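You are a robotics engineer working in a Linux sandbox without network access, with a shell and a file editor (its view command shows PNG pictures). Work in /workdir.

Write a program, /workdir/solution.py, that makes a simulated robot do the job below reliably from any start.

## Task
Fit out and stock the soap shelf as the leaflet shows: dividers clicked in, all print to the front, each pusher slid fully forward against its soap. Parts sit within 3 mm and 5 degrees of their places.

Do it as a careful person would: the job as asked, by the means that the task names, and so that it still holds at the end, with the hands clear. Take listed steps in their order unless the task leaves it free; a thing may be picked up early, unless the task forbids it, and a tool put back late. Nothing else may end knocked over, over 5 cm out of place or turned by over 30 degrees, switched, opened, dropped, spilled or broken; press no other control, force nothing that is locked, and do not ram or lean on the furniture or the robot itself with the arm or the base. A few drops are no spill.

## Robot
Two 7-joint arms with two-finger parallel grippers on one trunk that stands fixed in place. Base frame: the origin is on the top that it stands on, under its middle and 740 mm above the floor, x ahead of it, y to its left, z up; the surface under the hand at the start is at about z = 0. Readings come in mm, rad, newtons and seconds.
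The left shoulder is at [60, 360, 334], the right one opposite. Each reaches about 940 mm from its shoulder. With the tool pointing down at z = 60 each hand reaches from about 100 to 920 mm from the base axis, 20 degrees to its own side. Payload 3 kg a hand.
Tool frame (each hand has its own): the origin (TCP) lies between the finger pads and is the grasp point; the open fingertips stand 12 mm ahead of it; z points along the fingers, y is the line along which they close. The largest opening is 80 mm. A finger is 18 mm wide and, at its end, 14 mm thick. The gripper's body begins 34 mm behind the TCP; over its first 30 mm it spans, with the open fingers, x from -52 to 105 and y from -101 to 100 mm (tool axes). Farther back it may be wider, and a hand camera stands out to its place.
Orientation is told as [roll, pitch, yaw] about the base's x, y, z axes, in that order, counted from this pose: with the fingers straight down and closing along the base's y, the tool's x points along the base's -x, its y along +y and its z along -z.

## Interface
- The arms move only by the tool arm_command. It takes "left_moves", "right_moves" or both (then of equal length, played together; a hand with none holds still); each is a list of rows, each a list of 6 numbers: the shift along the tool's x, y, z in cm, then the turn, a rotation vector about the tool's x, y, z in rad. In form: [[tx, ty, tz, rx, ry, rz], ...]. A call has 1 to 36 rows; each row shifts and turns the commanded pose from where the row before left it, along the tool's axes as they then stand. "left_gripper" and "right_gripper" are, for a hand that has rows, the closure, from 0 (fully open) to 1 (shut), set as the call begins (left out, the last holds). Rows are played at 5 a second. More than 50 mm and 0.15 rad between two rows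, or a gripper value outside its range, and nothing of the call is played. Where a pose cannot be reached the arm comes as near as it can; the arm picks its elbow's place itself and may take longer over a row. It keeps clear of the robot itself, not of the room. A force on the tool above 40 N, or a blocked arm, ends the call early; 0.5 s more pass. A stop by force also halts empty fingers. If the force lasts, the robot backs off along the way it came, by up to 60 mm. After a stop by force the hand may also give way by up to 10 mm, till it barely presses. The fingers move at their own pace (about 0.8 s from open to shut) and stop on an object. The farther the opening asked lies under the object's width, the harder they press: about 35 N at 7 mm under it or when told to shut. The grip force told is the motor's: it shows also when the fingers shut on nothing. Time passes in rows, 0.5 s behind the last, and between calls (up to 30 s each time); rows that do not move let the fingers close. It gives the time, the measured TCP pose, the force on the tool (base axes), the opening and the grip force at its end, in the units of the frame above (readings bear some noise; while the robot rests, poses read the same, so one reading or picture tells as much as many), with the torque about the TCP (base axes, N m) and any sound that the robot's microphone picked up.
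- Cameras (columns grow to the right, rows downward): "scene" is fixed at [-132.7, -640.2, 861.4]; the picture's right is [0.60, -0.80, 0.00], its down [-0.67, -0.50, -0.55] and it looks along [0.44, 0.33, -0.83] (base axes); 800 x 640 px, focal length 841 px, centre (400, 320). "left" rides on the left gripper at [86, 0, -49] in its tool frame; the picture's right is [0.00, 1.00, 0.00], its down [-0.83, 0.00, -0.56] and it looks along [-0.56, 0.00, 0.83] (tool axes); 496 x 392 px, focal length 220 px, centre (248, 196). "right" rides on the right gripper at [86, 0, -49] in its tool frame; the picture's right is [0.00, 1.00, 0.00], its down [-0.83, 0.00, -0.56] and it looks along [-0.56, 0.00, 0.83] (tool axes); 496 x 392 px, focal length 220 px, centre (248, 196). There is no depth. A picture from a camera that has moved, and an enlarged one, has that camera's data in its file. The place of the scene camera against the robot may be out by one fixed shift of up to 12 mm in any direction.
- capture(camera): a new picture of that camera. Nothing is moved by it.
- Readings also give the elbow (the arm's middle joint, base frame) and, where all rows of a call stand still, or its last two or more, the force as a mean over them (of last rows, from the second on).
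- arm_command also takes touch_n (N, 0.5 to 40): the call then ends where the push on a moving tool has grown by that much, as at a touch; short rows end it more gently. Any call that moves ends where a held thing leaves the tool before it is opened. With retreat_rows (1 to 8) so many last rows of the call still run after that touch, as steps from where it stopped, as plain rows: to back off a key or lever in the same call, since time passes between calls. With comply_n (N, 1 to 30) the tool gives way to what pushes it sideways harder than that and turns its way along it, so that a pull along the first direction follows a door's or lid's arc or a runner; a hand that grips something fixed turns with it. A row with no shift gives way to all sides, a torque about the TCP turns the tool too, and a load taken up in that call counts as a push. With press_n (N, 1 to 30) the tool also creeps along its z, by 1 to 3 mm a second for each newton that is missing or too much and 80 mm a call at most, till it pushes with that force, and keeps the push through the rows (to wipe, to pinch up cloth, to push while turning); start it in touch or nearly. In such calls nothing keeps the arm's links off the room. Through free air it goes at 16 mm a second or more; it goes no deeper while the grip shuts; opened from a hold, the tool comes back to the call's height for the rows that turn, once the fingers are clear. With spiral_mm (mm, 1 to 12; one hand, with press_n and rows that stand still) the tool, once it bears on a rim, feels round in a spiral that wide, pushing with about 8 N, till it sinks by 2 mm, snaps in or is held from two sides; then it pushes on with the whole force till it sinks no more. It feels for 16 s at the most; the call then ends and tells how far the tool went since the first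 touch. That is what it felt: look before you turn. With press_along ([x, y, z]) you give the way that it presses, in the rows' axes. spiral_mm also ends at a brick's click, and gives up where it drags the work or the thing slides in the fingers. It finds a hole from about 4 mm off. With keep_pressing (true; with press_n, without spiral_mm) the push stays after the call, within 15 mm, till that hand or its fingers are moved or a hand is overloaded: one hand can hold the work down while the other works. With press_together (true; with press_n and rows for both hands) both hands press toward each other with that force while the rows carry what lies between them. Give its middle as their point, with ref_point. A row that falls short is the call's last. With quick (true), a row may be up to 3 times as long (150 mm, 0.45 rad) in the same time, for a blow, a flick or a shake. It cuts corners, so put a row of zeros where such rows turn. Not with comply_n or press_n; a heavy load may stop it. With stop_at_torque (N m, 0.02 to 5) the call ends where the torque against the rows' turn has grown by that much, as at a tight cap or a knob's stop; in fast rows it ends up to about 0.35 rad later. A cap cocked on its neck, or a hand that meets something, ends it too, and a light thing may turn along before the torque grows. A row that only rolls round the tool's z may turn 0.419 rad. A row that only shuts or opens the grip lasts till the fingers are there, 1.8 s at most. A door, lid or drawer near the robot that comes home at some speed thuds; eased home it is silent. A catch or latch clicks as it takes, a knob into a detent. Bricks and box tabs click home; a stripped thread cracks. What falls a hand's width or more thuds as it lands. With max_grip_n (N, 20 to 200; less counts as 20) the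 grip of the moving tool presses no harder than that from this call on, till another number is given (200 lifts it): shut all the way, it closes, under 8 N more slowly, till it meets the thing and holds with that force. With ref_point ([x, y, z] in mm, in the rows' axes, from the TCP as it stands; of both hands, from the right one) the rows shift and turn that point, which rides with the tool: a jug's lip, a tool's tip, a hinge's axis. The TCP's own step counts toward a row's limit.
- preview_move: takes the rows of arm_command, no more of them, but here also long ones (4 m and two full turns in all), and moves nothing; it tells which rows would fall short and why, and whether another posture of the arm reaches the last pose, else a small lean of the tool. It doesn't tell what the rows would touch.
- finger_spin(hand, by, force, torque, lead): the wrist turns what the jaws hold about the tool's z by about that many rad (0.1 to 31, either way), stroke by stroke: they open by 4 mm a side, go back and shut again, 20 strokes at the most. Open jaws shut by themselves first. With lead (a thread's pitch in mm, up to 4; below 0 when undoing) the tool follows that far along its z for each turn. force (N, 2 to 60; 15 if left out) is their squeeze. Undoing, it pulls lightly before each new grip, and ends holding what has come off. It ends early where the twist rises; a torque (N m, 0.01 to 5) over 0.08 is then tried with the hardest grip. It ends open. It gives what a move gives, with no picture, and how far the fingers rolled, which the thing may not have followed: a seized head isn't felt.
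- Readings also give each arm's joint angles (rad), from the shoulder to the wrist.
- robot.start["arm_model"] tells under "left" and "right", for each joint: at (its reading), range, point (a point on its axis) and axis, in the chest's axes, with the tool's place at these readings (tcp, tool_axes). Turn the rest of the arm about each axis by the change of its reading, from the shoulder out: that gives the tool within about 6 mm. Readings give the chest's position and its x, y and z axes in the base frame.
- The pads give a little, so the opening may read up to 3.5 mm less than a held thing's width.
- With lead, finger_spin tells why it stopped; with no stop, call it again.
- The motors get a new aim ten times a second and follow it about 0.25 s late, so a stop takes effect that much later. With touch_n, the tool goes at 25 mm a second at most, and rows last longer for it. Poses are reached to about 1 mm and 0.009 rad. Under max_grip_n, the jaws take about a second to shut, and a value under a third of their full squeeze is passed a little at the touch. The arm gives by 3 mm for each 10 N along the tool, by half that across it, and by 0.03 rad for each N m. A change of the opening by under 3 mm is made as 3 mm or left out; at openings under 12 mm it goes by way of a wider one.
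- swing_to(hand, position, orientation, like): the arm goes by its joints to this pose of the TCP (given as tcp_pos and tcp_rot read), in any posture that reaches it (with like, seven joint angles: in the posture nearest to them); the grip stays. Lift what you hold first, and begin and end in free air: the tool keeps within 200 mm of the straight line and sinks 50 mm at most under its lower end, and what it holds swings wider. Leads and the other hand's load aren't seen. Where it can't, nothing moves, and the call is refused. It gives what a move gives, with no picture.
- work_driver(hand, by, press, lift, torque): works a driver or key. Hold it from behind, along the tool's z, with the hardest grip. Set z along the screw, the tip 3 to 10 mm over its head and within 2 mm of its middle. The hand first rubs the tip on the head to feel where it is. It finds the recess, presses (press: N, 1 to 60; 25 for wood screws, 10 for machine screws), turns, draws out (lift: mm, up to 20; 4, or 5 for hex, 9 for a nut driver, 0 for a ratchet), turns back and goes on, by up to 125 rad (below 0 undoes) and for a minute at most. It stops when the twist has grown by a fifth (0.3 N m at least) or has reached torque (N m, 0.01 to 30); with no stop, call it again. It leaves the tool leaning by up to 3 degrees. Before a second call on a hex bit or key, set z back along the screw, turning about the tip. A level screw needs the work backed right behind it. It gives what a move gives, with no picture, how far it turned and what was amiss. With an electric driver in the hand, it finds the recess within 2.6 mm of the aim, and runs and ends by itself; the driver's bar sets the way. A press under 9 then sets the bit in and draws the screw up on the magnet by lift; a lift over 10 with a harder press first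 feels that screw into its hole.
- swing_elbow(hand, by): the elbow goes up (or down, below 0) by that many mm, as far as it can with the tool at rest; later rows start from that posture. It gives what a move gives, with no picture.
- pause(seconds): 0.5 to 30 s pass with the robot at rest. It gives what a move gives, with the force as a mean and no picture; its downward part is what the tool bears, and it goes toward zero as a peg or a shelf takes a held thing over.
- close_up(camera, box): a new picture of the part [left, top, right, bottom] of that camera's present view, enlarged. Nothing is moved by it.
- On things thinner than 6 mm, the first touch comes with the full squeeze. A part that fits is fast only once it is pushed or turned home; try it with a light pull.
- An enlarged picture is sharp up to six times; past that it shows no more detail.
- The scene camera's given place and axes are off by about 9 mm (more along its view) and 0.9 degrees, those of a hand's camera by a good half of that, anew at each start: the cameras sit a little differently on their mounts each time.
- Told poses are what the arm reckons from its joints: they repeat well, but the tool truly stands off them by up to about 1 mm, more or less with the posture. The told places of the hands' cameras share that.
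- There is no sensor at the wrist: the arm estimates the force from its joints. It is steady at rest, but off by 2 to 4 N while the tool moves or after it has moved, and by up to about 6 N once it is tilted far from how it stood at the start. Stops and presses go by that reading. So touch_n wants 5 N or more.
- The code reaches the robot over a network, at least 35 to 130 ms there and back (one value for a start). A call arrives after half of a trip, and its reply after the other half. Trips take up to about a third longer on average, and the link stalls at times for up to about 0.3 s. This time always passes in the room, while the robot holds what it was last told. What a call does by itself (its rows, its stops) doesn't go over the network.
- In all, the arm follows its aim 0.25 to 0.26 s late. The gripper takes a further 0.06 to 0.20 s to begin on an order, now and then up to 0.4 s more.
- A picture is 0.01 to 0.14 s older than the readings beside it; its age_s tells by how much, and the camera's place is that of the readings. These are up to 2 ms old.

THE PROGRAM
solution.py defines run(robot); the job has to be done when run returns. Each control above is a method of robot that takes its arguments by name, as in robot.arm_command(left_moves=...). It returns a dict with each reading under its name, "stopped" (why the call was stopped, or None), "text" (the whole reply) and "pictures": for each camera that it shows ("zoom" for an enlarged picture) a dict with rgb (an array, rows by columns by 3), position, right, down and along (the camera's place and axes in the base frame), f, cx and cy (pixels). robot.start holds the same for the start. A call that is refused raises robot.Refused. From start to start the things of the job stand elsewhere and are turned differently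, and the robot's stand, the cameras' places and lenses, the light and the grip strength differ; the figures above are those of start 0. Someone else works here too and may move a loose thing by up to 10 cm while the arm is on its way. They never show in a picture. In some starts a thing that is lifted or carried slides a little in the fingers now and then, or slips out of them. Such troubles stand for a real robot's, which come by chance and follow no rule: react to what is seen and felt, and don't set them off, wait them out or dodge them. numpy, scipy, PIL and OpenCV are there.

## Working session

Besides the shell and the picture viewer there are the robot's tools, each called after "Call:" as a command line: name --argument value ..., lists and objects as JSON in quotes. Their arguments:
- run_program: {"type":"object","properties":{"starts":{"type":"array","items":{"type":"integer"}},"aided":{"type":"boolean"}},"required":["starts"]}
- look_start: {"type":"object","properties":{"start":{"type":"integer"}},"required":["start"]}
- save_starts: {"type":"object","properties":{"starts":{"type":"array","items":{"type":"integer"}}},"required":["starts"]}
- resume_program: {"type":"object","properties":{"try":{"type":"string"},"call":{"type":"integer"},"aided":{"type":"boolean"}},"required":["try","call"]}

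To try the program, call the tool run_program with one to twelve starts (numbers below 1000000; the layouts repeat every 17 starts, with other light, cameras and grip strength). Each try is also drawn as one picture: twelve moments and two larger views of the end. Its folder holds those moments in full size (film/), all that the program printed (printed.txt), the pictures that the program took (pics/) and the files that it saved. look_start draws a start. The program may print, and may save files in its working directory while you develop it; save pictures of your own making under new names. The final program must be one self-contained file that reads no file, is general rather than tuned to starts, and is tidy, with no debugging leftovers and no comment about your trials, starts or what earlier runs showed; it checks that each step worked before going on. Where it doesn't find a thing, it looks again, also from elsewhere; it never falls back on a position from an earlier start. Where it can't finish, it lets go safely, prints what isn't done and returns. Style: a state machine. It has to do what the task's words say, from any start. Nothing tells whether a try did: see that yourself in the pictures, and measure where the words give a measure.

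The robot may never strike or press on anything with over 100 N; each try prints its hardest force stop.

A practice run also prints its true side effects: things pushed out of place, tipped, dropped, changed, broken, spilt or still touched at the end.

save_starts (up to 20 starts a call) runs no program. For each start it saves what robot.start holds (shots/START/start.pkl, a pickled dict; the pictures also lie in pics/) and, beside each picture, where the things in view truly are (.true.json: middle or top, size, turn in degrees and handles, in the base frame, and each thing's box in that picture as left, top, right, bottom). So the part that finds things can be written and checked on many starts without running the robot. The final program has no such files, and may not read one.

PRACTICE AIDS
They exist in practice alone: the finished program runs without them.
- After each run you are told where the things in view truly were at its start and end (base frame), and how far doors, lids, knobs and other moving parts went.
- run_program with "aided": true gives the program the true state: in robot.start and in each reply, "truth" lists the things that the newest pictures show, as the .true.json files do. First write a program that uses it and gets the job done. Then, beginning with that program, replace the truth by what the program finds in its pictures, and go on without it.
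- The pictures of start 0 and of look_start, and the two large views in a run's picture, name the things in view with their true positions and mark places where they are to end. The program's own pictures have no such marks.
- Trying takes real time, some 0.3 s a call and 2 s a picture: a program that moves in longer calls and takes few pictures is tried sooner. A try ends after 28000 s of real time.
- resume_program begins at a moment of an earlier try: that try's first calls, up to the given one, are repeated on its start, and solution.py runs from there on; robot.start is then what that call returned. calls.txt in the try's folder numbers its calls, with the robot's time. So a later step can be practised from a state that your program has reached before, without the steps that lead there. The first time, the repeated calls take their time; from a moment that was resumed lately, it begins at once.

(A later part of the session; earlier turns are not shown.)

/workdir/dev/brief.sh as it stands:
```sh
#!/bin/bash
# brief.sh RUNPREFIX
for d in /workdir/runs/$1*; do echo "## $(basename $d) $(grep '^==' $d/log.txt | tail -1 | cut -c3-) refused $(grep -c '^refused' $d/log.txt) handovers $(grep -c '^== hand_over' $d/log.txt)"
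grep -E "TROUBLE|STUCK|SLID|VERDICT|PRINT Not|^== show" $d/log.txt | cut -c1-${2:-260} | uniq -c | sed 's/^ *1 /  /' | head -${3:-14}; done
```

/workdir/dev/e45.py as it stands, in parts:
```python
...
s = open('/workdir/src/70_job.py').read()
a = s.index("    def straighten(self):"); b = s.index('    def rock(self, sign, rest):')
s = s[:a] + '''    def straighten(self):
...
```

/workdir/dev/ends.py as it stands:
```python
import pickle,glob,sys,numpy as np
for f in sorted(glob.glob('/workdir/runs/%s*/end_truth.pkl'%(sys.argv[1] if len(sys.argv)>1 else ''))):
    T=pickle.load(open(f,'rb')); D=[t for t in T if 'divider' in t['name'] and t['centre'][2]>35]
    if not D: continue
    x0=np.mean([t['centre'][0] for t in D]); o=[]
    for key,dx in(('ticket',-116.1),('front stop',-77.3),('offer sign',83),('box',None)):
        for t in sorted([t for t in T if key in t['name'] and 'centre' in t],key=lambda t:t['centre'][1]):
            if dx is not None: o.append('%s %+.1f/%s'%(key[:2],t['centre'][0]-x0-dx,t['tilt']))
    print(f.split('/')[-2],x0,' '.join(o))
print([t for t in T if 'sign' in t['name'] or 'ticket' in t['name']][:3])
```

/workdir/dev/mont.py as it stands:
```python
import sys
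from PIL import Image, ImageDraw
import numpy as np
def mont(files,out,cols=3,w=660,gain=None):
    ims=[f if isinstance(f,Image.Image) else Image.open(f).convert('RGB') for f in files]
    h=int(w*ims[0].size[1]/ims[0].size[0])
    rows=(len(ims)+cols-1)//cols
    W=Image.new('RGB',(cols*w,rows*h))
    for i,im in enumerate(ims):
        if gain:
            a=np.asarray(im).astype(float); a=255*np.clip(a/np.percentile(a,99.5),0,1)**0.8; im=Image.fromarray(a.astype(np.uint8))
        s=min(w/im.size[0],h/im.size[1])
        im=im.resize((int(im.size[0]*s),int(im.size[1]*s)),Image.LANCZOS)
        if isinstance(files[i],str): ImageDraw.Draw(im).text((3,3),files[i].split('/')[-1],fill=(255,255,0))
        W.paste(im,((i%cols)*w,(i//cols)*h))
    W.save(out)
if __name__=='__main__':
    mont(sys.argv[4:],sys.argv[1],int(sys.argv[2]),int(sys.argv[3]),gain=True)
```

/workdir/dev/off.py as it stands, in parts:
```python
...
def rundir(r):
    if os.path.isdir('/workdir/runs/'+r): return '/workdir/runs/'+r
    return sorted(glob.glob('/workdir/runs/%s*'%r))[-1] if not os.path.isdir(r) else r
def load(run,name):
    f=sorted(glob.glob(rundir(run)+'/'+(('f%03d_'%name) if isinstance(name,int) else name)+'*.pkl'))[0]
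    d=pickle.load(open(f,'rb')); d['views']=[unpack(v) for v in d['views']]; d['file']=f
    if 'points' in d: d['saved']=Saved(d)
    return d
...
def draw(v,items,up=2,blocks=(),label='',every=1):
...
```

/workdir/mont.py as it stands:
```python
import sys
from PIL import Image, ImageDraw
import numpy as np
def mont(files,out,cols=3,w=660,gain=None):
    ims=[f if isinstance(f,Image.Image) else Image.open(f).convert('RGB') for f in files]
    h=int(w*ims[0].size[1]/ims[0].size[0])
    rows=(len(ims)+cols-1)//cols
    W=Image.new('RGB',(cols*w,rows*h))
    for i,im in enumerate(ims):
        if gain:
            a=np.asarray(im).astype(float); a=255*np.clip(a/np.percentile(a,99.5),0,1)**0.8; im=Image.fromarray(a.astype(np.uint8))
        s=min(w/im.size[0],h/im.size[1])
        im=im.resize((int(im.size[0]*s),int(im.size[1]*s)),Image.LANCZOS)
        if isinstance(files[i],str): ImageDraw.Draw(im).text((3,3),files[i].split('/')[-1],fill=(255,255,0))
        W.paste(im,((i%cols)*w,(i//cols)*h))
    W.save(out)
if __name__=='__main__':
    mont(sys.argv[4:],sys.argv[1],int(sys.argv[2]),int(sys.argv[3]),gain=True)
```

Call:
run_program --starts '[34,35,36,37,42,44,45,47,48,49]' --aided true

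```text
start 34: the program ran to its end; ended at 1663 s after 1008 calls; force stops 0; side effects: none; picture: runs/040_start34/film.png
truly, at the start (base frame, mm): front stop middle [377.0, -555.0, 27.0], turned -102.0 degrees; rose soap ticket middle [299.0, -538.0, 21.0], turned -102.0 degrees; rose soap box middle [108.0, 199.0, 44.0], turned -106.0 degrees; rose soap box middle [516.0, -218.0, 44.0], turned -89.0 degrees; front stop middle [416.0, -564.0, 27.0], turned -102.0 degrees; lemon soap ticket middle [338.0, -547.0, 21.0], turned -102.0 degrees; lemon soap box middle [490.0, 290.0, 44.0], turned -176.0 degrees; lemon soap box middle [328.0, 23.0, 44.0], turned 43.0 degrees; front stop middle [456.0, -573.0, 27.0], turned -102.0 degrees; ocean soap ticket middle [260.0, -530.0, 21.0], turned -102.0 degrees; ocean soap box middle [315.0, 109.0, 44.0], turned -62.0 degrees; ocean soap box middle [560.0, 169.0, 44.0], turned 121.0 degrees; offer sign middle [425.0, 129.0, 82.0], turned -86.0 degrees; divider middle [371.0, -327.0, 30.0], turned -89.0 degrees; divider middle [371.0, -363.0, 30.0], turned -89.0 degrees; divider middle [372.0, -399.0, 30.0], turned -89.0 degrees
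truly, at the end (base frame, mm): front stop middle [273.0, -84.0, 35.0], turned -90.0 degrees; rose soap ticket middle [233.0, -84.0, 29.0], turned -90.0 degrees; rose soap box middle [326.0, -84.0, 60.0], turned -90.0 degrees; rose soap box middle [294.0, -84.0, 60.0], turned -90.0 degrees; front stop middle [273.0, -149.0, 35.0], turned -90.0 degrees; lemon soap ticket middle [233.0, -151.0, 29.0], turned -90.0 degrees; lemon soap box middle [294.0, -151.0, 60.0], turned -90.0 degrees; lemon soap box middle [326.0, -149.0, 60.0], turned -90.0 degrees; front stop middle [273.0, -216.0, 35.0], turned -90.0 degrees; ocean soap ticket middle [233.0, -215.0, 29.0], turned -89.0 degrees; ocean soap box middle [326.0, -216.0, 60.0], turned -90.0 degrees; ocean soap box middle [294.0, -216.0, 60.0], turned -90.0 degrees; offer sign middle [432.0, -149.0, 90.0], turned -90.0 degrees; divider middle [350.0, -249.0, 38.0], turned -90.0 degrees; divider middle [350.0, -183.0, 38.0], turned -90.0 degrees; divider middle [350.0, -117.0, 38.0], turned -90.0 degrees
truly, parts that move: left pusher slides from 0 (shut) to 118 (open) mm: -0 at the start, -0 to 58 on the way, 58 at the end; middle pusher slides from 0 (shut) to 118 (open) mm: -0 at the start, -0 to 58 on the way, 58 at the end; right pusher slides from 0 (shut) to 118 (open) mm: 0 at the start, 0 to 58 on the way, 58 at the end
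The shelf is fitted out and stocked.

start 35: the simulator could not run this start; take another

start 36: the program ran to its end; ended at 1984 s after 1228 calls; force stops 0; side effects: none; picture: runs/040_start36/film.png
truly, at the start (base frame, mm): front stop middle [344.0, -533.0, 27.0], turned -83.0 degrees; rose soap ticket middle [265.0, -542.0, 21.0], turned -83.0 degrees; rose soap box middle [92.0, 58.0, 44.0], turned 6.0 degrees; front stop middle [384.0, -528.0, 27.0], turned -83.0 degrees; lemon soap ticket middle [304.0, -538.0, 21.0], turned -83.0 degrees; lemon soap box middle [551.0, 92.0, 44.0], turned -23.0 degrees; lemon soap box middle [159.0, 181.0, 44.0], turned -73.0 degrees; front stop middle [423.0, -523.0, 27.0], turned -83.0 degrees; ocean soap ticket middle [225.0, -547.0, 21.0], turned -83.0 degrees; ocean soap box middle [405.0, 345.0, 44.0], turned -48.0 degrees; ocean soap box middle [102.0, -69.0, 44.0], turned 146.0 degrees; offer sign middle [435.0, 105.0, 82.0], turned -101.0 degrees; divider middle [310.0, -310.0, 30.0], turned -94.0 degrees; divider middle [308.0, -345.0, 30.0], turned -94.0 degrees; divider middle [305.0, -381.0, 30.0], turned -94.0 degrees; divider middle [302.0, -417.0, 30.0], turned -94.0 degrees
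truly, at the end (base frame, mm): front stop middle [274.0, -84.0, 35.0], turned -90.0 degrees; rose soap ticket middle [235.0, -83.0, 29.0], turned -90.0 degrees; rose soap box middle [294.0, -84.0, 60.0], turned -90.0 degrees; rose soap box middle [326.0, -84.0, 60.0], turned -90.0 degrees; front stop middle [274.0, -149.0, 35.0], turned -90.0 degrees; lemon soap ticket middle [234.0, -150.0, 29.0], turned -90.0 degrees; lemon soap box middle [294.0, -151.0, 60.0], turned -90.0 degrees; lemon soap box middle [326.0, -149.0, 60.0], turned -90.0 degrees; front stop middle [273.0, -216.0, 35.0], turned -90.0 degrees; ocean soap ticket middle [235.0, -216.0, 28.0], turned -90.0 degrees; ocean soap box middle [294.0, -215.0, 60.0], turned -90.0 degrees; ocean soap box middle [326.0, -215.0, 60.0], turned -90.0 degrees; offer sign middle [433.0, -150.0, 90.0], turned -90.0 degrees; divider middle [350.0, -249.0, 38.0], turned -90.0 degrees; divider middle [350.0, -183.0, 38.0], turned -90.0 degrees; divider middle [350.0, -117.0, 38.0], turned -90.0 degrees
The shelf is fitted out and stocked.

start 37: the program ran to its end; ended at 2403 s after 1468 calls; force stops 0; side effects: none; picture: runs/040_start37/film.png
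truly, at the start (base frame, mm): front stop middle [368.0, -548.0, 27.0], turned -83.0 degrees; rose soap ticket middle [289.0, -558.0, 21.0], turned -83.0 degrees; rose soap box middle [342.0, 213.0, 44.0], turned -92.0 degrees; rose soap box middle [320.0, 77.0, 44.0], turned 116.0 degrees; front stop middle [408.0, -543.0, 27.0], turned -83.0 degrees; lemon soap ticket middle [329.0, -553.0, 21.0], turned -83.0 degrees; front stop middle [448.0, -538.0, 27.0], turned -83.0 degrees; ocean soap ticket middle [249.0, -563.0, 21.0], turned -83.0 degrees; ocean soap box middle [201.0, 184.0, 44.0], turned 56.0 degrees; ocean soap box middle [350.0, 311.0, 44.0], turned 87.0 degrees; offer sign middle [468.0, 151.0, 82.0], turned -97.0 degrees; divider middle [350.0, -327.0, 30.0], turned -95.0 degrees; divider middle [347.0, -362.0, 30.0], turned -95.0 degrees; divider middle [344.0, -398.0, 30.0], turned -95.0 degrees; divider middle [341.0, -434.0, 30.0], turned -95.0 degrees; leaflet middle [622.0, -284.0, 133.0], turned -97.0 degrees
truly, at the end (base frame, mm): front stop middle [272.0, -82.0, 41.0], turned -90.0 degrees; rose soap ticket middle [232.0, -80.0, 29.0], turned -91.0 degrees; rose soap box middle [325.0, -82.0, 60.0], turned -91.0 degrees; rose soap box middle [293.0, -81.0, 60.0], turned -91.0 degrees; front stop middle [272.0, -146.0, 35.0], turned -91.0 degrees; lemon soap ticket middle [234.0, -146.0, 29.0], turned -91.0 degrees; lemon soap box middle [325.0, -147.0, 60.0], turned -91.0 degrees; lemon soap box middle [293.0, -144.0, 60.0], turned -91.0 degrees; front stop middle [271.0, -211.0, 35.0], turned -91.0 degrees; ocean soap ticket middle [232.0, -211.0, 29.0], turned -90.0 degrees; ocean soap box middle [292.0, -214.0, 60.0], turned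 -91.0 degrees; ocean soap box middle [324.0, -213.0, 60.0], turned -91.0 degrees; offer sign middle [432.0, -148.0, 90.0], turned -91.0 degrees; divider middle [348.0, -246.0, 38.0], turned -91.0 degrees; divider middle [348.0, -180.0, 38.0], turned -91.0 degrees; divider middle [350.0, -48.0, 38.0], turned -91.0 degrees
truly, parts that move: right pusher slides from 0 (shut) to 118 (open) mm: 0 at the start, 0 to 0 on the way, 0 at the end; middle pusher slides from 0 (shut) to 118 (open) mm: 0 at the start, 0 to 0 on the way, 0 at the end; left pusher slides from 0 (shut) to 118 (open) mm: 0 at the start, 0 to 0 on the way, 0 at the end
The shelf is fitted out and stocked.

start 42: the program ran to its end; ended at 1583 s after 986 calls; force stops 0; side effects: none; picture: runs/040_start42/film.png
truly, at the start (base frame, mm): front stop middle [379.0, -422.0, 27.0], turned -89.0 degrees; rose soap ticket middle [299.0, -424.0, 21.0], turned -89.0 degrees; rose soap box middle [338.0, 454.0, 44.0], turned -42.0 degrees; rose soap box middle [498.0, -61.0, 44.0], turned 86.0 degrees; front stop middle [419.0, -421.0, 27.0], turned -89.0 degrees; lemon soap ticket middle [339.0, -423.0, 21.0], turned -89.0 degrees; lemon soap box middle [235.0, 368.0, 44.0], turned 43.0 degrees; lemon soap box middle [156.0, 145.0, 44.0], turned 4.0 degrees; front stop middle [459.0, -420.0, 27.0], turned -89.0 degrees; ocean soap ticket middle [259.0, -424.0, 21.0], turned -89.0 degrees; ocean soap box middle [239.0, 240.0, 44.0], turned 87.0 degrees; ocean soap box middle [321.0, 227.0, 44.0], turned 144.0 degrees; offer sign middle [467.0, 196.0, 82.0], turned -119.0 degrees; divider middle [323.0, -215.0, 30.0], turned -81.0 degrees; divider middle [329.0, -250.0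, 30.0], turned -81.0 degrees; divider middle [334.0, -286.0, 30.0], turned -81.0 degrees
truly, at the end (base frame, mm): front stop middle [272.0, 17.0, 35.0], turned -90.0 degrees; rose soap ticket middle [234.0, 17.0, 29.0], turned -90.0 degrees; rose soap box middle [293.0, 16.0, 60.0], turned -90.0 degrees; rose soap box middle [325.0, 15.0, 60.0], turned -90.0 degrees; front stop middle [272.0, -49.0, 35.0], turned -89.0 degrees; lemon soap ticket middle [232.0, -50.0, 29.0], turned -90.0 degrees; lemon soap box middle [325.0, -49.0, 60.0], turned -90.0 degrees; lemon soap box middle [293.0, -50.0, 60.0], turned -90.0 degrees; front stop middle [273.0, -116.0, 35.0], turned -90.0 degrees; ocean soap ticket middle [234.0, -116.0, 29.0], turned -89.0 degrees; ocean soap box middle [325.0, -116.0, 60.0], turned -90.0 degrees; ocean soap box middle [293.0, -116.0, 60.0], turned -90.0 degrees; offer sign middle [434.0, -50.0, 90.0], turned -90.0 degrees; divider middle [350.0, -148.0, 38.0], turned -90.0 degrees; divider middle [349.0, -82.0, 38.0], turned -90.0 degrees; divider middle [349.0, -16.0, 38.0], turned -90.0 degrees
The shelf is fitted out and stocked.

start 44: the program ran to its end; ended at 1635 s after 986 calls; force stops 0; side effects: none; picture: runs/040_start44/film.png
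truly, at the start (base frame, mm): front stop middle [337.0, -363.0, 27.0], turned -85.0 degrees; rose soap ticket middle [257.0, -370.0, 21.0], turned -85.0 degrees; rose soap box middle [215.0, 258.0, 44.0], turned 117.0 degrees; rose soap box middle [213.0, 384.0, 44.0], turned -98.0 degrees; front stop middle [377.0, -359.0, 27.0], turned -85.0 degrees; lemon soap ticket middle [297.0, -366.0, 21.0], turned -85.0 degrees; lemon soap box middle [485.0, -23.0, 44.0], turned 64.0 degrees; lemon soap box middle [286.0, 362.0, 44.0], turned 121.0 degrees; front stop middle [417.0, -356.0, 27.0], turned -85.0 degrees; ocean soap ticket middle [217.0, -373.0, 21.0], turned -85.0 degrees; ocean soap box middle [298.0, 233.0, 44.0], turned 28.0 degrees; ocean soap box middle [517.0, 426.0, 44.0], turned -26.0 degrees; offer sign middle [425.0, 375.0, 82.0], turned -99.0 degrees; divider middle [229.0, -129.0, 30.0], turned -89.0 degrees; divider middle [230.0, -165.0, 30.0], turned -89.0 degrees; divider middle [231.0, -201.0, 30.0], turned -89.0 degrees
truly, at the end (base frame, mm): front stop middle [273.0, 117.0, 35.0], turned -90.0 degrees; rose soap ticket middle [234.0, 117.0, 29.0], turned -90.0 degrees; rose soap box middle [294.0, 116.0, 60.0], turned -90.0 degrees; rose soap box middle [326.0, 117.0, 60.0], turned -90.0 degrees; front stop middle [273.0, 51.0, 35.0], turned -90.0 degrees; lemon soap ticket middle [234.0, 50.0, 29.0], turned -90.0 degrees; lemon soap box middle [326.0, 50.0, 60.0], turned -90.0 degrees; lemon soap box middle [294.0, 51.0, 60.0], turned -90.0 degrees; front stop middle [273.0, -16.0, 35.0], turned -90.0 degrees; ocean soap ticket middle [233.0, -17.0, 29.0], turned -89.0 degrees; ocean soap box middle [294.0, -16.0, 60.0], turned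 -90.0 degrees; ocean soap box middle [326.0, -16.0, 60.0], turned -90.0 degrees; offer sign middle [434.0, 51.0, 90.0], turned -90.0 degrees; divider middle [350.0, -49.0, 38.0], turned -90.0 degrees; divider middle [350.0, 17.0, 38.0], turned -90.0 degrees; divider middle [350.0, 83.0, 38.0], turned -90.0 degrees
The shelf is fitted out and stocked.

start 45: the program ran to its end; ended at 1427 s after 894 calls; force stops 0; side effects: none; picture: runs/040_start45/film.png
truly, at the start (base frame, mm): front stop middle [336.0, -451.0, 27.0], turned -73.0 degrees; rose soap ticket middle [259.0, -474.0, 21.0], turned -73.0 degrees; rose soap box middle [69.0, 210.0, 44.0], turned -87.0 degrees; rose soap box middle [609.0, 273.0, 44.0], turned -175.0 degrees; front stop middle [374.0, -439.0, 27.0], turned -73.0 degrees; lemon soap ticket middle [298.0, -462.0, 21.0], turned -73.0 degrees; lemon soap box middle [328.0, 134.0, 44.0], turned -165.0 degrees; lemon soap box middle [535.0, 193.0, 44.0], turned -83.0 degrees; front stop middle [413.0, -428.0, 27.0], turned -73.0 degrees; ocean soap ticket middle [221.0, -485.0, 21.0], turned -73.0 degrees; ocean soap box middle [206.0, 174.0, 44.0], turned 156.0 degrees; ocean soap box middle [290.0, 438.0, 44.0], turned -69.0 degrees; offer sign middle [429.0, 249.0, 82.0], turned -89.0 degrees; divider middle [330.0, -231.0, 30.0], turned -97.0 degrees; divider middle [326.0, -266.0, 30.0], turned -97.0 degrees; divider middle [321.0, -302.0, 30.0], turned -97.0 degrees
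truly, at the end (base frame, mm): front stop middle [272.0, -49.0, 35.0], turned -90.0 degrees; rose soap ticket middle [234.0, 16.0, 29.0], turned -90.0 degrees; rose soap box middle [325.0, 17.0, 60.0], turned -90.0 degrees; rose soap box middle [293.0, 15.0, 60.0], turned -90.0 degrees; front stop middle [272.0, 17.0, 35.0], turned -90.0 degrees; lemon soap ticket middle [233.0, -50.0, 29.0], turned -89.0 degrees; lemon soap box middle [293.0, -51.0, 60.0], turned -90.0 degrees; lemon soap box middle [325.0, -50.0, 60.0], turned -90.0 degrees; front stop middle [272.0, -116.0, 35.0], turned -89.0 degrees; ocean soap ticket middle [235.0, -115.0, 28.0], turned -90.0 degrees; ocean soap box middle [325.0, -115.0, 60.0], turned -90.0 degrees; ocean soap box middle [293.0, -115.0, 60.0], turned -90.0 degrees; offer sign middle [435.0, -49.0, 89.0], turned -90.0 degrees; divider middle [350.0, -149.0, 38.0], turned -90.0 degrees; divider middle [349.0, -83.0, 38.0], turned -90.0 degrees; divider middle [349.0, -17.0, 38.0], turned -90.0 degrees
The shelf is fitted out and stocked.

start 47: the program ran to its end; ended at 1923 s after 1186 calls; force stops 0; side effects: none; picture: runs/040_start47/film.png
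truly, at the start (base frame, mm): front stop middle [364.0, -341.0, 27.0], turned -80.0 degrees; rose soap ticket middle [286.0, -355.0, 21.0], turned -80.0 degrees; rose soap box middle [269.0, 407.0, 44.0], turned -32.0 degrees; front stop middle [404.0, -335.0, 27.0], turned -80.0 degrees; lemon soap ticket middle [325.0, -348.0, 21.0], turned -80.0 degrees; lemon soap box middle [388.0, 247.0, 44.0], turned -172.0 degrees; lemon soap box middle [241.0, 313.0, 44.0], turned 116.0 degrees; front stop middle [443.0, -328.0, 27.0], turned -80.0 degrees; ocean soap ticket middle [246.0, -361.0, 21.0], turned -80.0 degrees; ocean soap box middle [164.0, 219.0, 44.0], turned 73.0 degrees; ocean soap box middle [431.0, 468.0, 44.0], turned -39.0 degrees; offer sign middle [583.0, 295.0, 82.0], turned -74.0 degrees; divider middle [307.0, -119.0, 30.0], turned -75.0 degrees; divider middle [317.0, -154.0, 30.0], turned -75.0 degrees; divider middle [326.0, -189.0, 30.0], turned -75.0 degrees; divider middle [335.0, -223.0, 30.0], turned -75.0 degrees
truly, at the end (base frame, mm): rose soap ticket middle [234.0, 117.0, 29.0], turned -90.0 degrees; rose soap box middle [325.0, 116.0, 60.0], turned -90.0 degrees; rose soap box middle [293.0, 118.0, 60.0], turned -90.0 degrees; lemon soap ticket middle [234.0, 51.0, 29.0], turned -90.0 degrees; lemon soap box middle [325.0, 48.0, 60.0], turned -90.0 degrees; lemon soap box middle [293.0, 51.0, 60.0], turned -90.0 degrees; front stop middle [271.0, -16.0, 35.0], turned -90.0 degrees; ocean soap ticket middle [234.0, -17.0, 29.0], turned -90.0 degrees; ocean soap box middle [326.0, -16.0, 60.0], turned -90.0 degrees; ocean soap box middle [294.0, -15.0, 60.0], turned -90.0 degrees; offer sign middle [437.0, 50.0, 89.0], turned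 -90.0 degrees; divider middle [350.0, -49.0, 38.0], turned -90.0 degrees; divider middle [349.0, 17.0, 38.0], turned -90.0 degrees; divider middle [349.0, 83.0, 38.0], turned -90.0 degrees; divider middle [349.0, 149.0, 38.0], turned -90.0 degrees
no grip serves for the front stop
Not done: front stop

start 48: the simulator could not run this start; take another

start 49: the program ran to its end; ended at 1234 s after 802 calls; force stops 0; side effects: none; picture: runs/040_start49/film.png
truly, at the start (base frame, mm): front stop middle [370.0, -336.0, 27.0], turned -91.0 degrees; rose soap ticket middle [290.0, -335.0, 21.0], turned -91.0 degrees; rose soap box middle [517.0, 379.0, 44.0], turned 168.0 degrees; rose soap box middle [253.0, 456.0, 44.0], turned 87.0 degrees; front stop middle [410.0, -337.0, 27.0], turned -91.0 degrees; lemon soap ticket middle [330.0, -336.0, 21.0], turned -91.0 degrees; lemon soap box middle [295.0, 267.0, 44.0], turned 107.0 degrees; lemon soap box middle [369.0, 454.0, 44.0], turned 124.0 degrees; front stop middle [450.0, -337.0, 27.0], turned -91.0 degrees; ocean soap ticket middle [250.0, -334.0, 21.0], turned -91.0 degrees; ocean soap box middle [399.0, 167.0, 44.0], turned 103.0 degrees; ocean soap box middle [171.0, 71.0, 44.0], turned 132.0 degrees; offer sign middle [451.0, 285.0, 82.0], turned -90.0 degrees; divider middle [318.0, -153.0, 30.0], turned -93.0 degrees; divider middle [316.0, -189.0, 30.0], turned -93.0 degrees; divider middle [314.0, -225.0, 30.0], turned -93.0 degrees
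truly, at the end (base frame, mm): front stop middle [272.0, 65.0, 35.0], turned -90.0 degrees; rose soap ticket middle [232.0, 67.0, 29.0], turned -90.0 degrees; rose soap box middle [293.0, 66.0, 60.0], turned -90.0 degrees; rose soap box middle [325.0, 66.0, 60.0], turned -90.0 degrees; front stop middle [273.0, 0.0, 35.0], turned -90.0 degrees; lemon soap ticket middle [234.0, 0.0, 29.0], turned -90.0 degrees; lemon soap box middle [325.0, 1.0, 60.0], turned -90.0 degrees; lemon soap box middle [293.0, 0.0, 60.0], turned -90.0 degrees; front stop middle [272.0, -65.0, 35.0], turned -90.0 degrees; ocean soap ticket middle [234.0, -67.0, 29.0], turned -90.0 degrees; ocean soap box middle [293.0, -67.0, 60.0], turned -90.0 degrees; ocean soap box middle [325.0, -65.0, 60.0], turned -90.0 degrees; offer sign middle [434.0, 0.0, 90.0], turned -90.0 degrees; divider middle [350.0, -99.0, 38.0], turned -90.0 degrees; divider middle [349.0, -33.0, 38.0], turned -90.0 degrees; divider middle [349.0, 33.0, 38.0], turned -90.0 degrees
The shelf is fitted out and stocked.
```

```bash
cd /workdir; dev/brief.sh 040 200 16; python3 dev/ends.py 040 | head -8
```

```text
## 040_start34  finish  call 1002 t=1652 real=1944 refused 12 handovers 5
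     SLID
  TROUBLE the ocean ticket is not seen in the hand
     SLID
  VERDICT ['divider ?', 'ocean ticket [-1.2  1.1  0.5] tilt 4 yaw 1']
## 040_start35  take_stock  call 81 t=105 real=47 refused 0 handovers 0
## 040_start36  finish  call 1222 t=1972 real=2065 refused 52 handovers 4
     SLID
      2 TROUBLE the divider has slipped out of the left hand
      3    SLID
  TROUBLE the lemon ticket is not where it was
  TROUBLE the sign is not where it was
  VERDICT ['divider ?', 'ocean ticket [ 1.  -0.8 -0.5] tilt 7 yaw 0']
## 040_start37  finish  call 1462 t=2392 real=2246 refused 58 handovers 0
     SLID
  TROUBLE the lemon soap has slipped out of the left hand
      2    SLID
  TROUBLE the rose ticket is not where it was
      2    SLID
  VERDICT ['divider ?', 'front stop [-0.  -2.2  6. ] tilt 21 yaw 0']
## 040_start42  finish  call 979 t=1570 real=1884 refused 37 handovers 2
  TROUBLE the sign is not where it was
  VERDICT ['divider ?', 'second rose soap [-0.1 -2.6  0. ] tilt 0 yaw -0', 'sign [ 1.4 -2.5  0.5] tilt 1 yaw -0']
## 040_start44  finish  call 982 t=1627 real=1884 refused 28 handovers 4
  TROUBLE the lemon ticket is not where it was
  VERDICT ['divider ?']
## 040_start45  finish  call 888 t=1415 real=1817 refused 29 handovers 0
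  TROUBLE the front stop has slipped out of the right hand
     SLID
  TROUBLE the shelf is not where it was
  VERDICT ['divider ?', 'ocean ticket [ 2.2  0.8 -0.5] tilt 8 yaw 0', 'sign [ 3.1  0.9 -0.5] tilt 2 yaw 0']
## 040_start47  finish  call 1180 t=1907 real=2056 refused 40 handovers 4
     SLID
  TROUBLE the rose soap has slipped out of the right hand
  TROUBLE no grip has served for the front stop
  STUCK no grip serves for the front stop
  PRINT Not done: front stop
  VERDICT ['front stop ?', 'front stop ?', 'second lemon soap [-0.9 -3.6  0. ] tilt 0 yaw -0', 'sign [ 4.1 -2.3 -0.5] tilt 4 yaw -0']
## 040_start48  take_stock  call 81 t=103 real=48 refused 0 handovers 0
## 040_start49  finish  call 799 t=1227 real=1642 refused 7 handovers 0
  VERDICT ['divider ?', 'sign [ 2.1 -1.2  0.5] tilt 1 yaw -0']
040_start34 350.0 ti -0.9/4 ti -0.9/3 ti -0.9/0 fr +0.3/0 fr +0.3/0 fr +0.3/0 of -1.0/0
040_start36 350.0 ti +1.1/7 ti +0.1/0 ti +1.1/2 fr +0.3/2 fr +1.3/2 fr +1.3/3 of +0.0/0
040_start37 348.6666666666667 ti -0.6/0 ti +1.4/2 ti -0.6/3 fr -0.4/0 fr +0.6/0 fr +0.6/21 of +0.3/0
040_start42 349.3333333333333 ti +0.8/0 ti -1.2/2 ti +0.8/2 fr +1.0/0 fr -0.0/0 fr -0.0/0 of +1.7/1
040_start44 350.0 ti -0.9/3 ti +0.1/0 ti +0.1/2 fr +0.3/0 fr +0.3/0 fr +0.3/0 of +1.0/1
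040_start45 349.3333333333333 ti +1.8/8 ti -0.2/0 ti +0.8/3 fr -0.0/0 fr -0.0/0 fr -0.0/0 of +2.7/2
040_start47 349.25 ti +0.8/0 ti +0.8/0 ti +0.8/0 fr -1.0/3 of +4.8/4
040_start49 349.3333333333333 ti +0.8/0 ti +0.8/0 ti -1.2/3 fr -0.0/0 fr +1.0/0 fr -0.0/0 of +1.7/1
```

```bash
cd /workdir; for s in 36 45; do echo "# $s"; grep -E "^== (gauge|inspect|finish|straighten)|LEAN .*ticket|nudged|TROUBLE" runs/040_start$s/log.txt | cut -c1-100 | tail -42 | awk '{printf "%s | ", $0} /^== (gauge|finish)/ {print ""}' | sed 's/  */ /g; s/LEAN //g; s/ticket //g' | cut -c1-420; done; tail -5 runs/040_start35/log.txt | cut -c1-200; cat runs/040_start35/printed.txt | tail; ls runs/040_start35 | head -20
```

```text
# 36
TROUBLE the divider has slipped out of the left hand | TROUBLE the divider has slipped out of the left hand | TROUBLE the lemon is not where it was | TROUBLE the sign is not where it was | == inspect call 1094 t=1764 real=1979 | == gauge call 1115 t=1801 real=1995 | 
 ocean 2.9 mm true 6 | rose 1.3 mm true 2 | lemon -0.3 mm true 0 | == straighten call 1135 t=1828 real=2008 | nudged front stop -1.0 [ 260.5 -149.5 63.1] [ 0. 2.94 -0. ] | nudged front stop -1.0 [ 260.8 -216.6 61.8] [ 3.13 -0. 0.31] | nudged ocean 1.0 [ 242.9 -215.6 52.4] [ 3.14 -0. 0.16] | == gauge call 1170 t=1901 real=2033 | 
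 ocean -1.1 mm true 7 | rose 1.3 mm true 2 | lemon -0.3 mm true 0 | == straighten call 1183 t=1909 real=2041 | nudged front stop -1.0 [ 261.2 -149. 62.9] [ 0. 2.94 -0. ] | nudged front stop -1.0 [ 261. -214.8 62.9] [ 3.13 -0. 0.31] | == gauge call 1209 t=1965 real=2058 | 
 ocean -1.1 mm true 7 | rose 1.3 mm true 2 | lemon -0.3 mm true 0 | == straighten call 1222 t=1972 real=2065 | == finish call 1222 t=1972 real=2065 | 
# 45
TROUBLE the front stop has slipped out of the right hand | TROUBLE the shelf is not where it was | == inspect call 847 t=1352 real=1784 | == gauge call 867 t=1386 real=1801 | 
 ocean 0.2 mm true 8 | rose 2.1 mm true 3 | lemon 0.6 mm true 0 | == straighten call 888 t=1415 real=1817 | == finish call 888 t=1415 real=1817 | 
  found leaflet (array([546.2, -42.6,   8.6]), 0.8)
   candidates [(0.27, 0.77, array([423., 216.])), (0.26, 0.77, array([423., 216.])), (0.23, 0.5, array([424., 204.]))]
  found stand (array([423.3, 216.3,   0. ]), 17.3)
   candidates [(0.57, 0.81, array([ 316., -275.])), (0.54, 0.81, array([ 315., -275.])), (0.51, 0.81, array([ 316., -275.]))]
  found rack (array([ 315.9, -275. ,    0. ]), 1.4)
log.txt
pics
printed.txt
solution.py
start.pkl
```

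```bash
cd /workdir; grep -nE "plan front|touched front|complied|seated|SLID|TRUE front|review front|lean front|LEAN front" runs/040_start37/log.txt | cut -c1-150 | sed -n 1,60p
```

```text
95:   seated [-0.32  0.31  0.68] heard: snap | stopped in row 9 (left han
134:   seated [-0.57 -0.09 -1.86] heard: snap | stopped in row 8 (right ha
171:   seated [ 0.61 -0.1   0.8 ] heard: snap | stopped in row 11 (left ha
206:   seated [-0.05 -0.43  0.73] heard: snap | stopped in row 11 (left ha
212:  plan front stop [ 368. -550.] front stop cost 2.5 [('right', 'Z/X o15 l0 a0', 0, 121), ('right', 'Z/X o15 l0 a0', 0, 113)]
225:   TRUE front stop d [-0.3  3.7  0.1] tilt 0 believed 0.0 OFF
230:   TRUE front stop d [ 1.3  2.4 -4. ] tilt 1 believed 0.1 OFF
234:   TRUE front stop d [ 2.1  2.1 -4.7] tilt 2 believed 0.2 OFF
241:   touched front stop (0, 0) [ 0.43 -0.27 17.86] 15.0
243:   complied [-0.18 -1.07 16.66]
245:   TRUE front stop d [ 1.8  2.  -4.1] tilt 2 believed 0.2 OFF
248:   SLID
253:   touched front stop (0, 1.6) [ 0.2   2.13 14.53] 15.0
255:   complied [ 0.6   2.27 14.28]
257:   TRUE front stop d [ 1.9 10.1  4.1] tilt 5 believed 0.7 OFF
263:   touched front stop (0, -1.6) [ 1.22 -2.57  8.81] 15.0
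265:   seated [ 1.12 -2.67  8.71] stopped in row 3 (right hand): the force
270:   fit 045 review front stop sup 0.80 n 226 d [ 0.86 -0.32 -0.01] [-6.2  5.3 -9.9]
273:  plan front stop [ 408. -544.] front stop cost 3.0 [('right', 'Z/x o15 l12 a0', 0, 121), ('right', 'Z/x o15 l12 a0', 0, 113)]
285:   TRUE front stop d [-0.8 -3.9 -1. ] tilt 0 believed 0.3 OFF
290:   TRUE front stop d [-1.6 -2.  -3. ] tilt 0 believed 0.2 OFF
294:   TRUE front stop d [-1.2 -2.8 -2.3] tilt 1 believed 0.1 OFF
300:   touched front stop (0, 0) [0.04 0.33 1.43] 15.0
302:   seated [0.04 0.43 1.43] stopped in row 4 (right hand): the force
307:   fit 053 review front stop sup 0.94 n 210 d [0.28 0.64 0.58] [27.  11.8  2. ]
310:  plan front stop [ 447. -537.] front stop cost 4.6 [('right', 'Z/X o15 l24 a0', 0, 121), ('right', 'Z/X o15 l24 a0', 0, 113)]
323:   TRUE front stop d [-1.   1.5 -0.1] tilt 0 believed 0.3 
331:   TRUE front stop d [-0.8  1.  -0.3] tilt 0 believed 0.0 
336:   TRUE front stop d [-1.8  0.4  0.4] tilt 0 believed 0.2 
342:   touched front stop (0, 0) [-0.82 -0.39 11.54] 15.0
344:   complied [-0.1  -0.43  5.63]
346:   seated [ 0.1  -0.73 -0.77] stopped in row 6 (right hand): the force
351:   fit 063 review front stop sup 0.96 n 230 d [ 0.61 -0.91  0.61] [-12.9  -9.7  -1.6]
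388:   seated [-0.03 -1.09  0.4 ] stopped in row 14 (right hand): the forc
427:   fit 077 review front stop sup 0.53 n 486 d [-0.04 -2.61  0.43] [-19.5  17.5 -15.7]
483:   seated [-0.77  0.27 20.76] stopped in row 4 (left hand): the force 
520:   seated [ 0.12 -0.52  1.36] stopped in row 4 (left hand): the force 
543:   SLID
550:   SLID
561:   seated [0.6  0.04 1.76] stopped in row 4 (right hand): the force
598:   seated [ 0.07 -0.15  1.46] stopped in row 4 (left hand): the force 
635:   seated [-0.43  0.62  0.85] stopped in row 14 (right hand): the forc
738:   SLID
747:   complied [ 0.89 -0.55 11.86]
755:   complied [-0.14  2.13 11.96]
763:   complied [ 0.08 -1.08 11.66]
771:   complied [ 2.47 -0.36 11.56]
779:   seated [-1.33 -0.31  1.36] stopped in row 3 (right hand): the force
801:   SLID
819:   complied [-0.24 -0.08 10.01]
827:   complied [-0.28  1.68 10.41]
835:   complied [-1.07 -1.13  2.55]
837:   seated [-0.87 -1.36  1.55] 
890:   seated [0.15 0.13 5.85] 
932:   seated [ 0.18 -0.64  0.69] stopped in row 11 (left hand): the force
948:   fit 170 review front stop sup 0.63 n 351 d [ 3.69 -2.88 -0.04] [38.5 23.1  7.1]
949:   fit 171 review front stop sup 0.67 n 327 d [ 3.56 -0.92 -0.52] [-1.5 26.5 13. ]
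950:   fit 172 review front stop sup 0.74 n 327 d [ 3.78 -0.56 -0.22] [18.6 20.4  5.5]
973:   fit 184 review front stop sup 0.00 n 0 d [0. 0. 0.] [0. 0. 0.]
974:   fit 185 review front stop sup 0.00 n 19 d [ 1.43  3.33 -0.79] [-48.1 -22.1  70.2]
```

```bash
cd /workdir/dev; cat > t43.py <<'E'
from off import *
import re
ims=[]
for run,name,which in (('040_start36','ocean_ticket',[0,1]),('040_start45','ocean_ticket',[0]),('040_start45','rose_ticket',[0]),('040_start34','ocean_ticket',[-1]),('040_start37','front_stop',[-3,-2,-1]),('040_start47','front_stop',[0])):
    fs=sorted(glob.glob(rundir(run)+'/f*_lean_%s.pkl'%name))
    for w in which:
        if not fs: continue
        d=load(run,int(os.path.basename(fs[w])[1:4])); ims.append(draw(d['views'][0],[(d['saved'],d['pose'])],1,d['blocks'],run+os.path.basename(d['file']),2))
mont(ims,'/workdir/v/a.png',3,500)
E
python3 t43.py; sed -n 82,150p ../src/40_vision.py
```

```text
        return pixels, inside

    def cue(self, name):
        """A picture of how much each pixel looks like a paint, or one derived from the colours."""
        if name not in self.cache:
            self.cache[name] = self.make_cue(name)
        return self.cache[name]

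    def make_cue(self, name):
        if name == 'soft':
            return np.sqrt(cv2.GaussianBlur(self.rgb.astype(np.float32), (0, 0), 0.7) + 4)
        if name == 'edges':
            gx, gy = (cv2.Sobel(self.cue('soft'), -1, *d) / 8 for d in ((1, 0), (0, 1)))
            slopes = [gx * np.float32(np.cos(a)) + gy * np.float32(np.sin(a)) for a in BEARINGS]
            strength = np.sqrt([cv2.transform(s * s, np.ones((1, 3))) for s in slopes])
            return np.tanh(np.maximum(strength - 0.5 * np.roll(strength, 4, 0), 0) / 0.4)
        if name == 'tint':
            return log_colours(self.rgb) - self.camera.table + TABLE_TINT
        if name == 'open':
            v, u = np.mgrid[:self.size[1]:8, :self.size[0]:8]
            rays = np.dstack([(np.dstack([u, v]) - self.centre) / self.f, np.ones(u.shape)])
            hidden = Solids(self.hands).hide(apply(self.pose, rays * 300), self.pose[:3, 3])
            hidden = cv2.resize(np.float32(hidden), tuple(map(int, self.size)))
            return np.float32(cv2.dilate(hidden, np.ones((9, 9))) == 0)
        if name == 'ridge':
            light = np.ascontiguousarray(self.cue('tint')[..., 2])
            peak = cv2.morphologyEx(light, cv2.MORPH_TOPHAT, np.ones((7, 7)))
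            return ramp(peak, 0.05, 0.2) * self.cue('white') * ramp(light, -0.1, 0.1)
        if name == 'patches':
            slope = sum(cv2.Sobel(self.cue('soft'), -1, *d) ** 2 for d in ((1, 0), (0, 1))).sum(2)
            return ndimage.label(slope < max(2.5, 7 * np.median(slope)))[0]
        if name.startswith('whole '):
            paint = self.cue(name[6:])
            closed = cv2.morphologyEx(paint, cv2.MORPH_CLOSE, np.ones((5, 5)))
            return np.maximum(closed, np.float32(ndimage.binary_fill_holes(closed > 0.4)))
        if name == 'flavour':
            return np.maximum.reduce([self.cue(paint) for paint in FLAVOURS])
        return np.float32(PAINTS[name](*np.moveaxis(self.cue('tint'), -1, 0)))

    def render(self, blocks):
        """For each pixel the depth of the nearest of the blocks, and its number (-1 for none)."""
        depth, number = np.full(self.size[::-1], 1e4, np.float32), np.full(self.size[::-1], -1)
        for k, (pose, block) in enumerate(blocks):
            seat = inverse(self.pose) @ pose
            corners = apply(seat, list(itertools.product(*np.reshape(block, (3, 2)))))
            pixels = corners[:, :2] / np.maximum(corners[:, 2:], 1) * self.f + self.centre
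            (u0, v0), (u1, v1) = np.clip([pixels.min(0), pixels.max(0) + 2], 0, self.size).astype(int)
            if corners[:, 2].max() > 1 and u0 < u1 and v0 < v1:
                u, v = ((np.arange(a, b, dtype=np.float32) - np.float32(c)) / np.float32(self.f)
                        for a, b, c in zip((u0, v0), (u1, v1), self.centre))
                enter, leave = 0, depth[v0:v1, u0:u1]
                for axis, eye, limits in zip(np.float32(seat[:3, :3].T), inverse(seat)[:3, 3],
                                             np.reshape(block, (3, 2))):
                    ray = axis[0] * u + axis[1] * v[:, None] + axis[2]
                    ray[ray == 0] = 1e-6
                    a, b = (np.float32(limit - eye) / ray for limit in limits)
                    enter, leave = np.maximum(enter, np.minimum(a, b)), np.minimum(leave, np.maximum(a, b))
                hit = enter < leave
                depth[v0:v1, u0:u1][hit], number[v0:v1, u0:u1][hit] = enter[hit], k
        return depth, number

    def edges_near(self, tolerance):
        """For each bearing, a picture of the edges across it, widened by so many pixels."""
        size = 2 * int(tolerance) + 1
        return np.array([cv2.blur(cv2.dilate(layer, np.ones((size, size), np.uint8)), (size, size))
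                         for layer in self.cue('edges')])

    def learn_table(self):
        """Take the table's colour from a wide view of it."""
```

View /workdir/v/a.png

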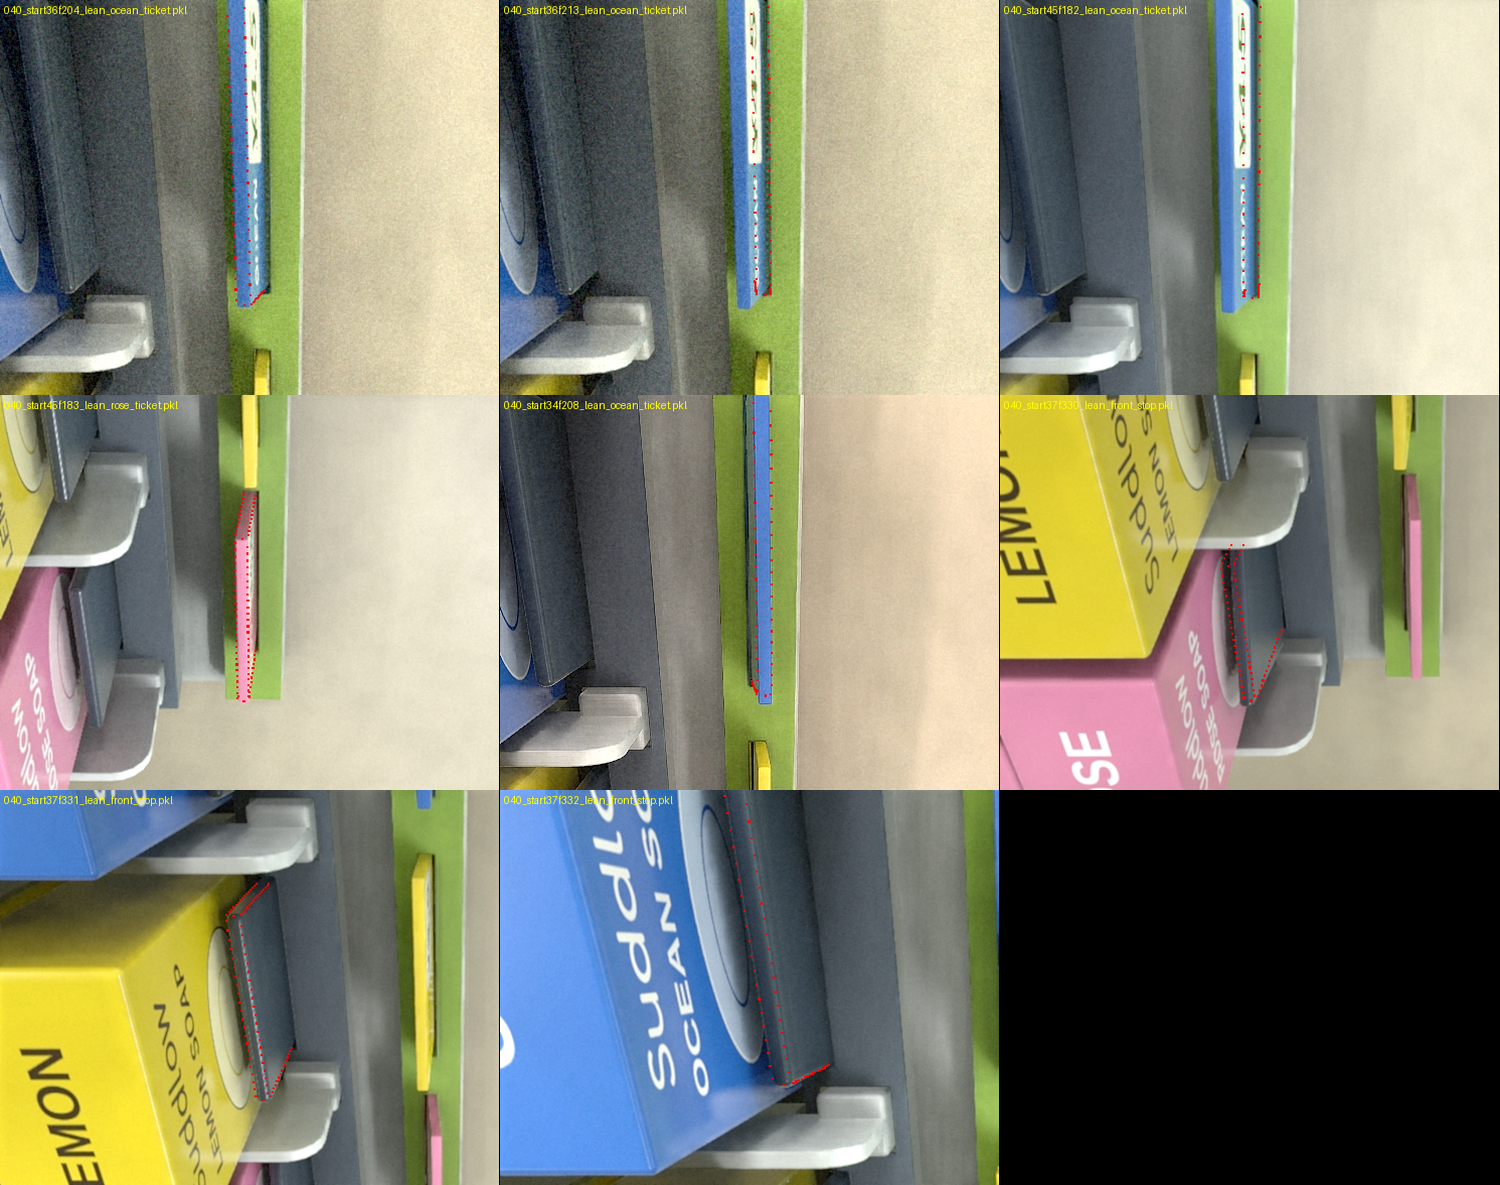

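```bash
cd /workdir; grep -nE "front stop|^== (inspect|search|recover)|TROUBLE" runs/040_start47/log.txt | cut -c1-130 | sed -n 18,75p; sed -n 1,21p src/40_vision.py
```

```text
276:   fit 041 wide front stop sup 0.98 n 302 d [-0.01  1.06  1.24] [ 0.1 -3.4  2.7]
280:   TRUE front stop d [ 0.5 -0.1  0.3] tilt 0 believed 0.2 
281:   fit 043 held front stop sup 0.98 n 290 d [-0.09 -0.34  0.46] [-0.1 -1.1 -2.8]
284:   TRUE front stop d [ 0.5  0.3 -0. ] tilt 1 believed 0.3 
285:   fit 045 held front stop sup 0.86 n 248 d [-0.13 -0.67 -0.37] [-2.   1.5 -3.2]
290:   touched front stop (0, 0) [-0.06 -0.88  0.43] 15.0
296:   fit 046 review front stop sup 0.84 n 187 d [ 0.32 -0.26  0.01] [-0.5 -1.2 -4.7]
299:  plan front stop [ 444. -329.] front stop cost 4.2 [('right', 'Z/X o15 l36 a0', 0, 121), ('right', 'Z/X o15 l36 a0', 0, 113)]
305:   fit 048 resting front stop sup 0.85 n 211 d [-0.38 -0.18 -0.38] [  8.9 -13.7  -6.9]
312:   TRUE front stop d [-0.5  2.1  0.5] tilt 0 believed 0.1 
313:   fit 049 held front stop sup 0.84 n 193 d [ 0.22 -0.4   1.29] [ 4.  -5.4 -2.2]
318:   TRUE front stop d [ 0.4  2.2 -0.5] tilt 0 believed 0.3 
319:   fit 051 held front stop sup 0.83 n 207 d [0.13 0.65 0.39] [-2.6 -0.3  4.9]
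320:   fit 052 wide front stop sup 0.89 n 207 d [0.24 0.88 1.51] [-5.2  0.9  4.8]
323:   TRUE front stop d [-0.3  2.2 -1.2] tilt 0 believed 0.2 OFF
324:   fit 054 held front stop sup 0.94 n 197 d [0.1  0.64 0.3 ] [-3.6 -1.1  2.2]
329:   touched front stop (0, 0) [ 0.14 -0.4   2.49] 15.0
336:   fit 055 review front stop sup 0.91 n 204 d [3.9  2.1  0.09] [-0.9 38.4 -4.5]
543:TROUBLE the rose soap has slipped out of the right hand
545:== recover  call 491 t=756 real=1336
547:== search  call 491 t=756 real=1336
562:   fit 106 review front stop sup 0.80 n 150 d [-0.37 -0.86 -0.23] [ 20.2 -14.  -30.8]
920:== inspect  call 907 t=1444 real=1801
933:   fit 166 review front stop sup 0.85 n 352 d [ 0.47  0.77 -0.5 ] [-18.   -4.6   0.5]
934:   fit 167 review front stop sup 0.86 n 332 d [ 0.21  0.4  -0.73] [ -2.4   7.8 -11.3]
935:   fit 168 review front stop sup 0.49 n 350 d [4.44 1.86 0.3 ] [-14.4  21.4  33.9]
940:== search  call 924 t=1471 real=1815
946:   TRUE front stop d [-25.4  16.1 142. ] tilt 3 believed 79.0 OFF
947:  found front stop (array([438.6, -15.5,  28.4]), 3.6)
956:   fit 181 review front stop sup 0.96 n 317 d [0.47 0.75 0.31] [-7.9  1.5  2.1]
957:   fit 182 review front stop sup 0.86 n 398 d [ 0.43 -0.14 -0.11] [-12.4   5.   11.7]
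976:   TRUE front stop d [-9.5 49.3 94.5] tilt 3 believed 73.9 OFF
977:  found front stop (array([396.7,   2.6,  48.7]), 96.6)
1000:   TRUE front stop d [-14.3 103.6 -95.9] tilt 3 believed 84.1 OFF
1001:  found front stop (array([397.1, -33.2,  26.4]), 56.6)
1007:   fit 203 review front stop sup 0.75 n 398 d [ 1.23 -0.23 -0.35] [-12.4  -6.1  27.9]
1017:   TRUE front stop d [4.8 4.7 1.2] tilt 3 believed 81.9 OFF
1018:  found front stop (array([271.7,   8.9,  32.3]), -27.0)
1022:   fit 211 review front stop sup 0.90 n 398 d [-0.04 -0.24 -0.16] [-0.6 11.1 21.1]
1033:   TRUE front stop d [ 0.6 -8.8 -1.3] tilt 3 believed 89.6 OFF
1034:  found front stop (array([263.5, -37.7,  30.2]), 0.4)
1037:TROUBLE no grip has served for the front stop
1038:PRINT no grip has served for the front stop; trying again
1039:== recover  call 1164 t=1870 real=2037
1044:STUCK no grip serves for the front stop
1045:PRINT no grip serves for the front stop
1049:PRINT Not done: front stop
1050:VERDICT ['front stop ?', 'front stop ?', 'second lemon soap [-0.9 -3.6  0. ] tilt 0 yaw -0', 'sign [ 4.1 -2.3 -0.5] tilt 4 ya

# ------------------------------------------------------------------------------------ vision

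BEARINGS = np.arange(8) * np.pi / 8
TABLE_TINT = np.array([0.08, -0.2, 0.0], np.float32)
PAINTS = {   # from log(red / green), log(blue / green) and log brightness against the table
    'green': lambda u, v, l: ramp(u, -0.08, -0.16) * ramp(u, -0.5, -0.4) * ramp(v, -0.3, -0.45),
    'lemon': lambda u, v, l: (ramp(v, -0.5, -0.8) * ramp(u, -0.03, 0.04)
                              * ramp(u + 0.085 * v, 0.15, 0.09)),
    'rose': lambda u, v, l: ramp(u, 0.15, 0.3) * ramp(v, -0.15, -0.05),
    'ocean': lambda u, v, l: ramp(v - u, 0.42, 0.58),
    'orange': lambda u, v, l: ramp(u, 0.42, 0.55) * ramp(v, -0.42, -0.52),
    'red': lambda u, v, l: ramp(u, 0.4, 0.6) * ramp(v, -0.55, -0.45) * ramp(v, -0.08, -0.17),
    'white': lambda u, v, l: ramp(np.hypot(u + 0.02, v - 0.03), 0.2, 0.13) * ramp(l, -0.6, -0.4),
    'pale': lambda u, v, l: ramp(np.hypot(u, v + 0.03), 0.3, 0.2) * ramp(l, -1.0, -0.8),
    'slate': lambda u, v, l: (ramp(l, -0.15, -0.35) * ramp(v - u - 0.2 * l, -0.1, 0.0)
                              * ramp(v - u, 0.6, 0.45)),
    'dark': lambda u, v, l: ramp(l, -0.4, -0.7) * ramp(v - u, -0.3, -0.15) * ramp(v - u, 0.6, 0.45),
}
```

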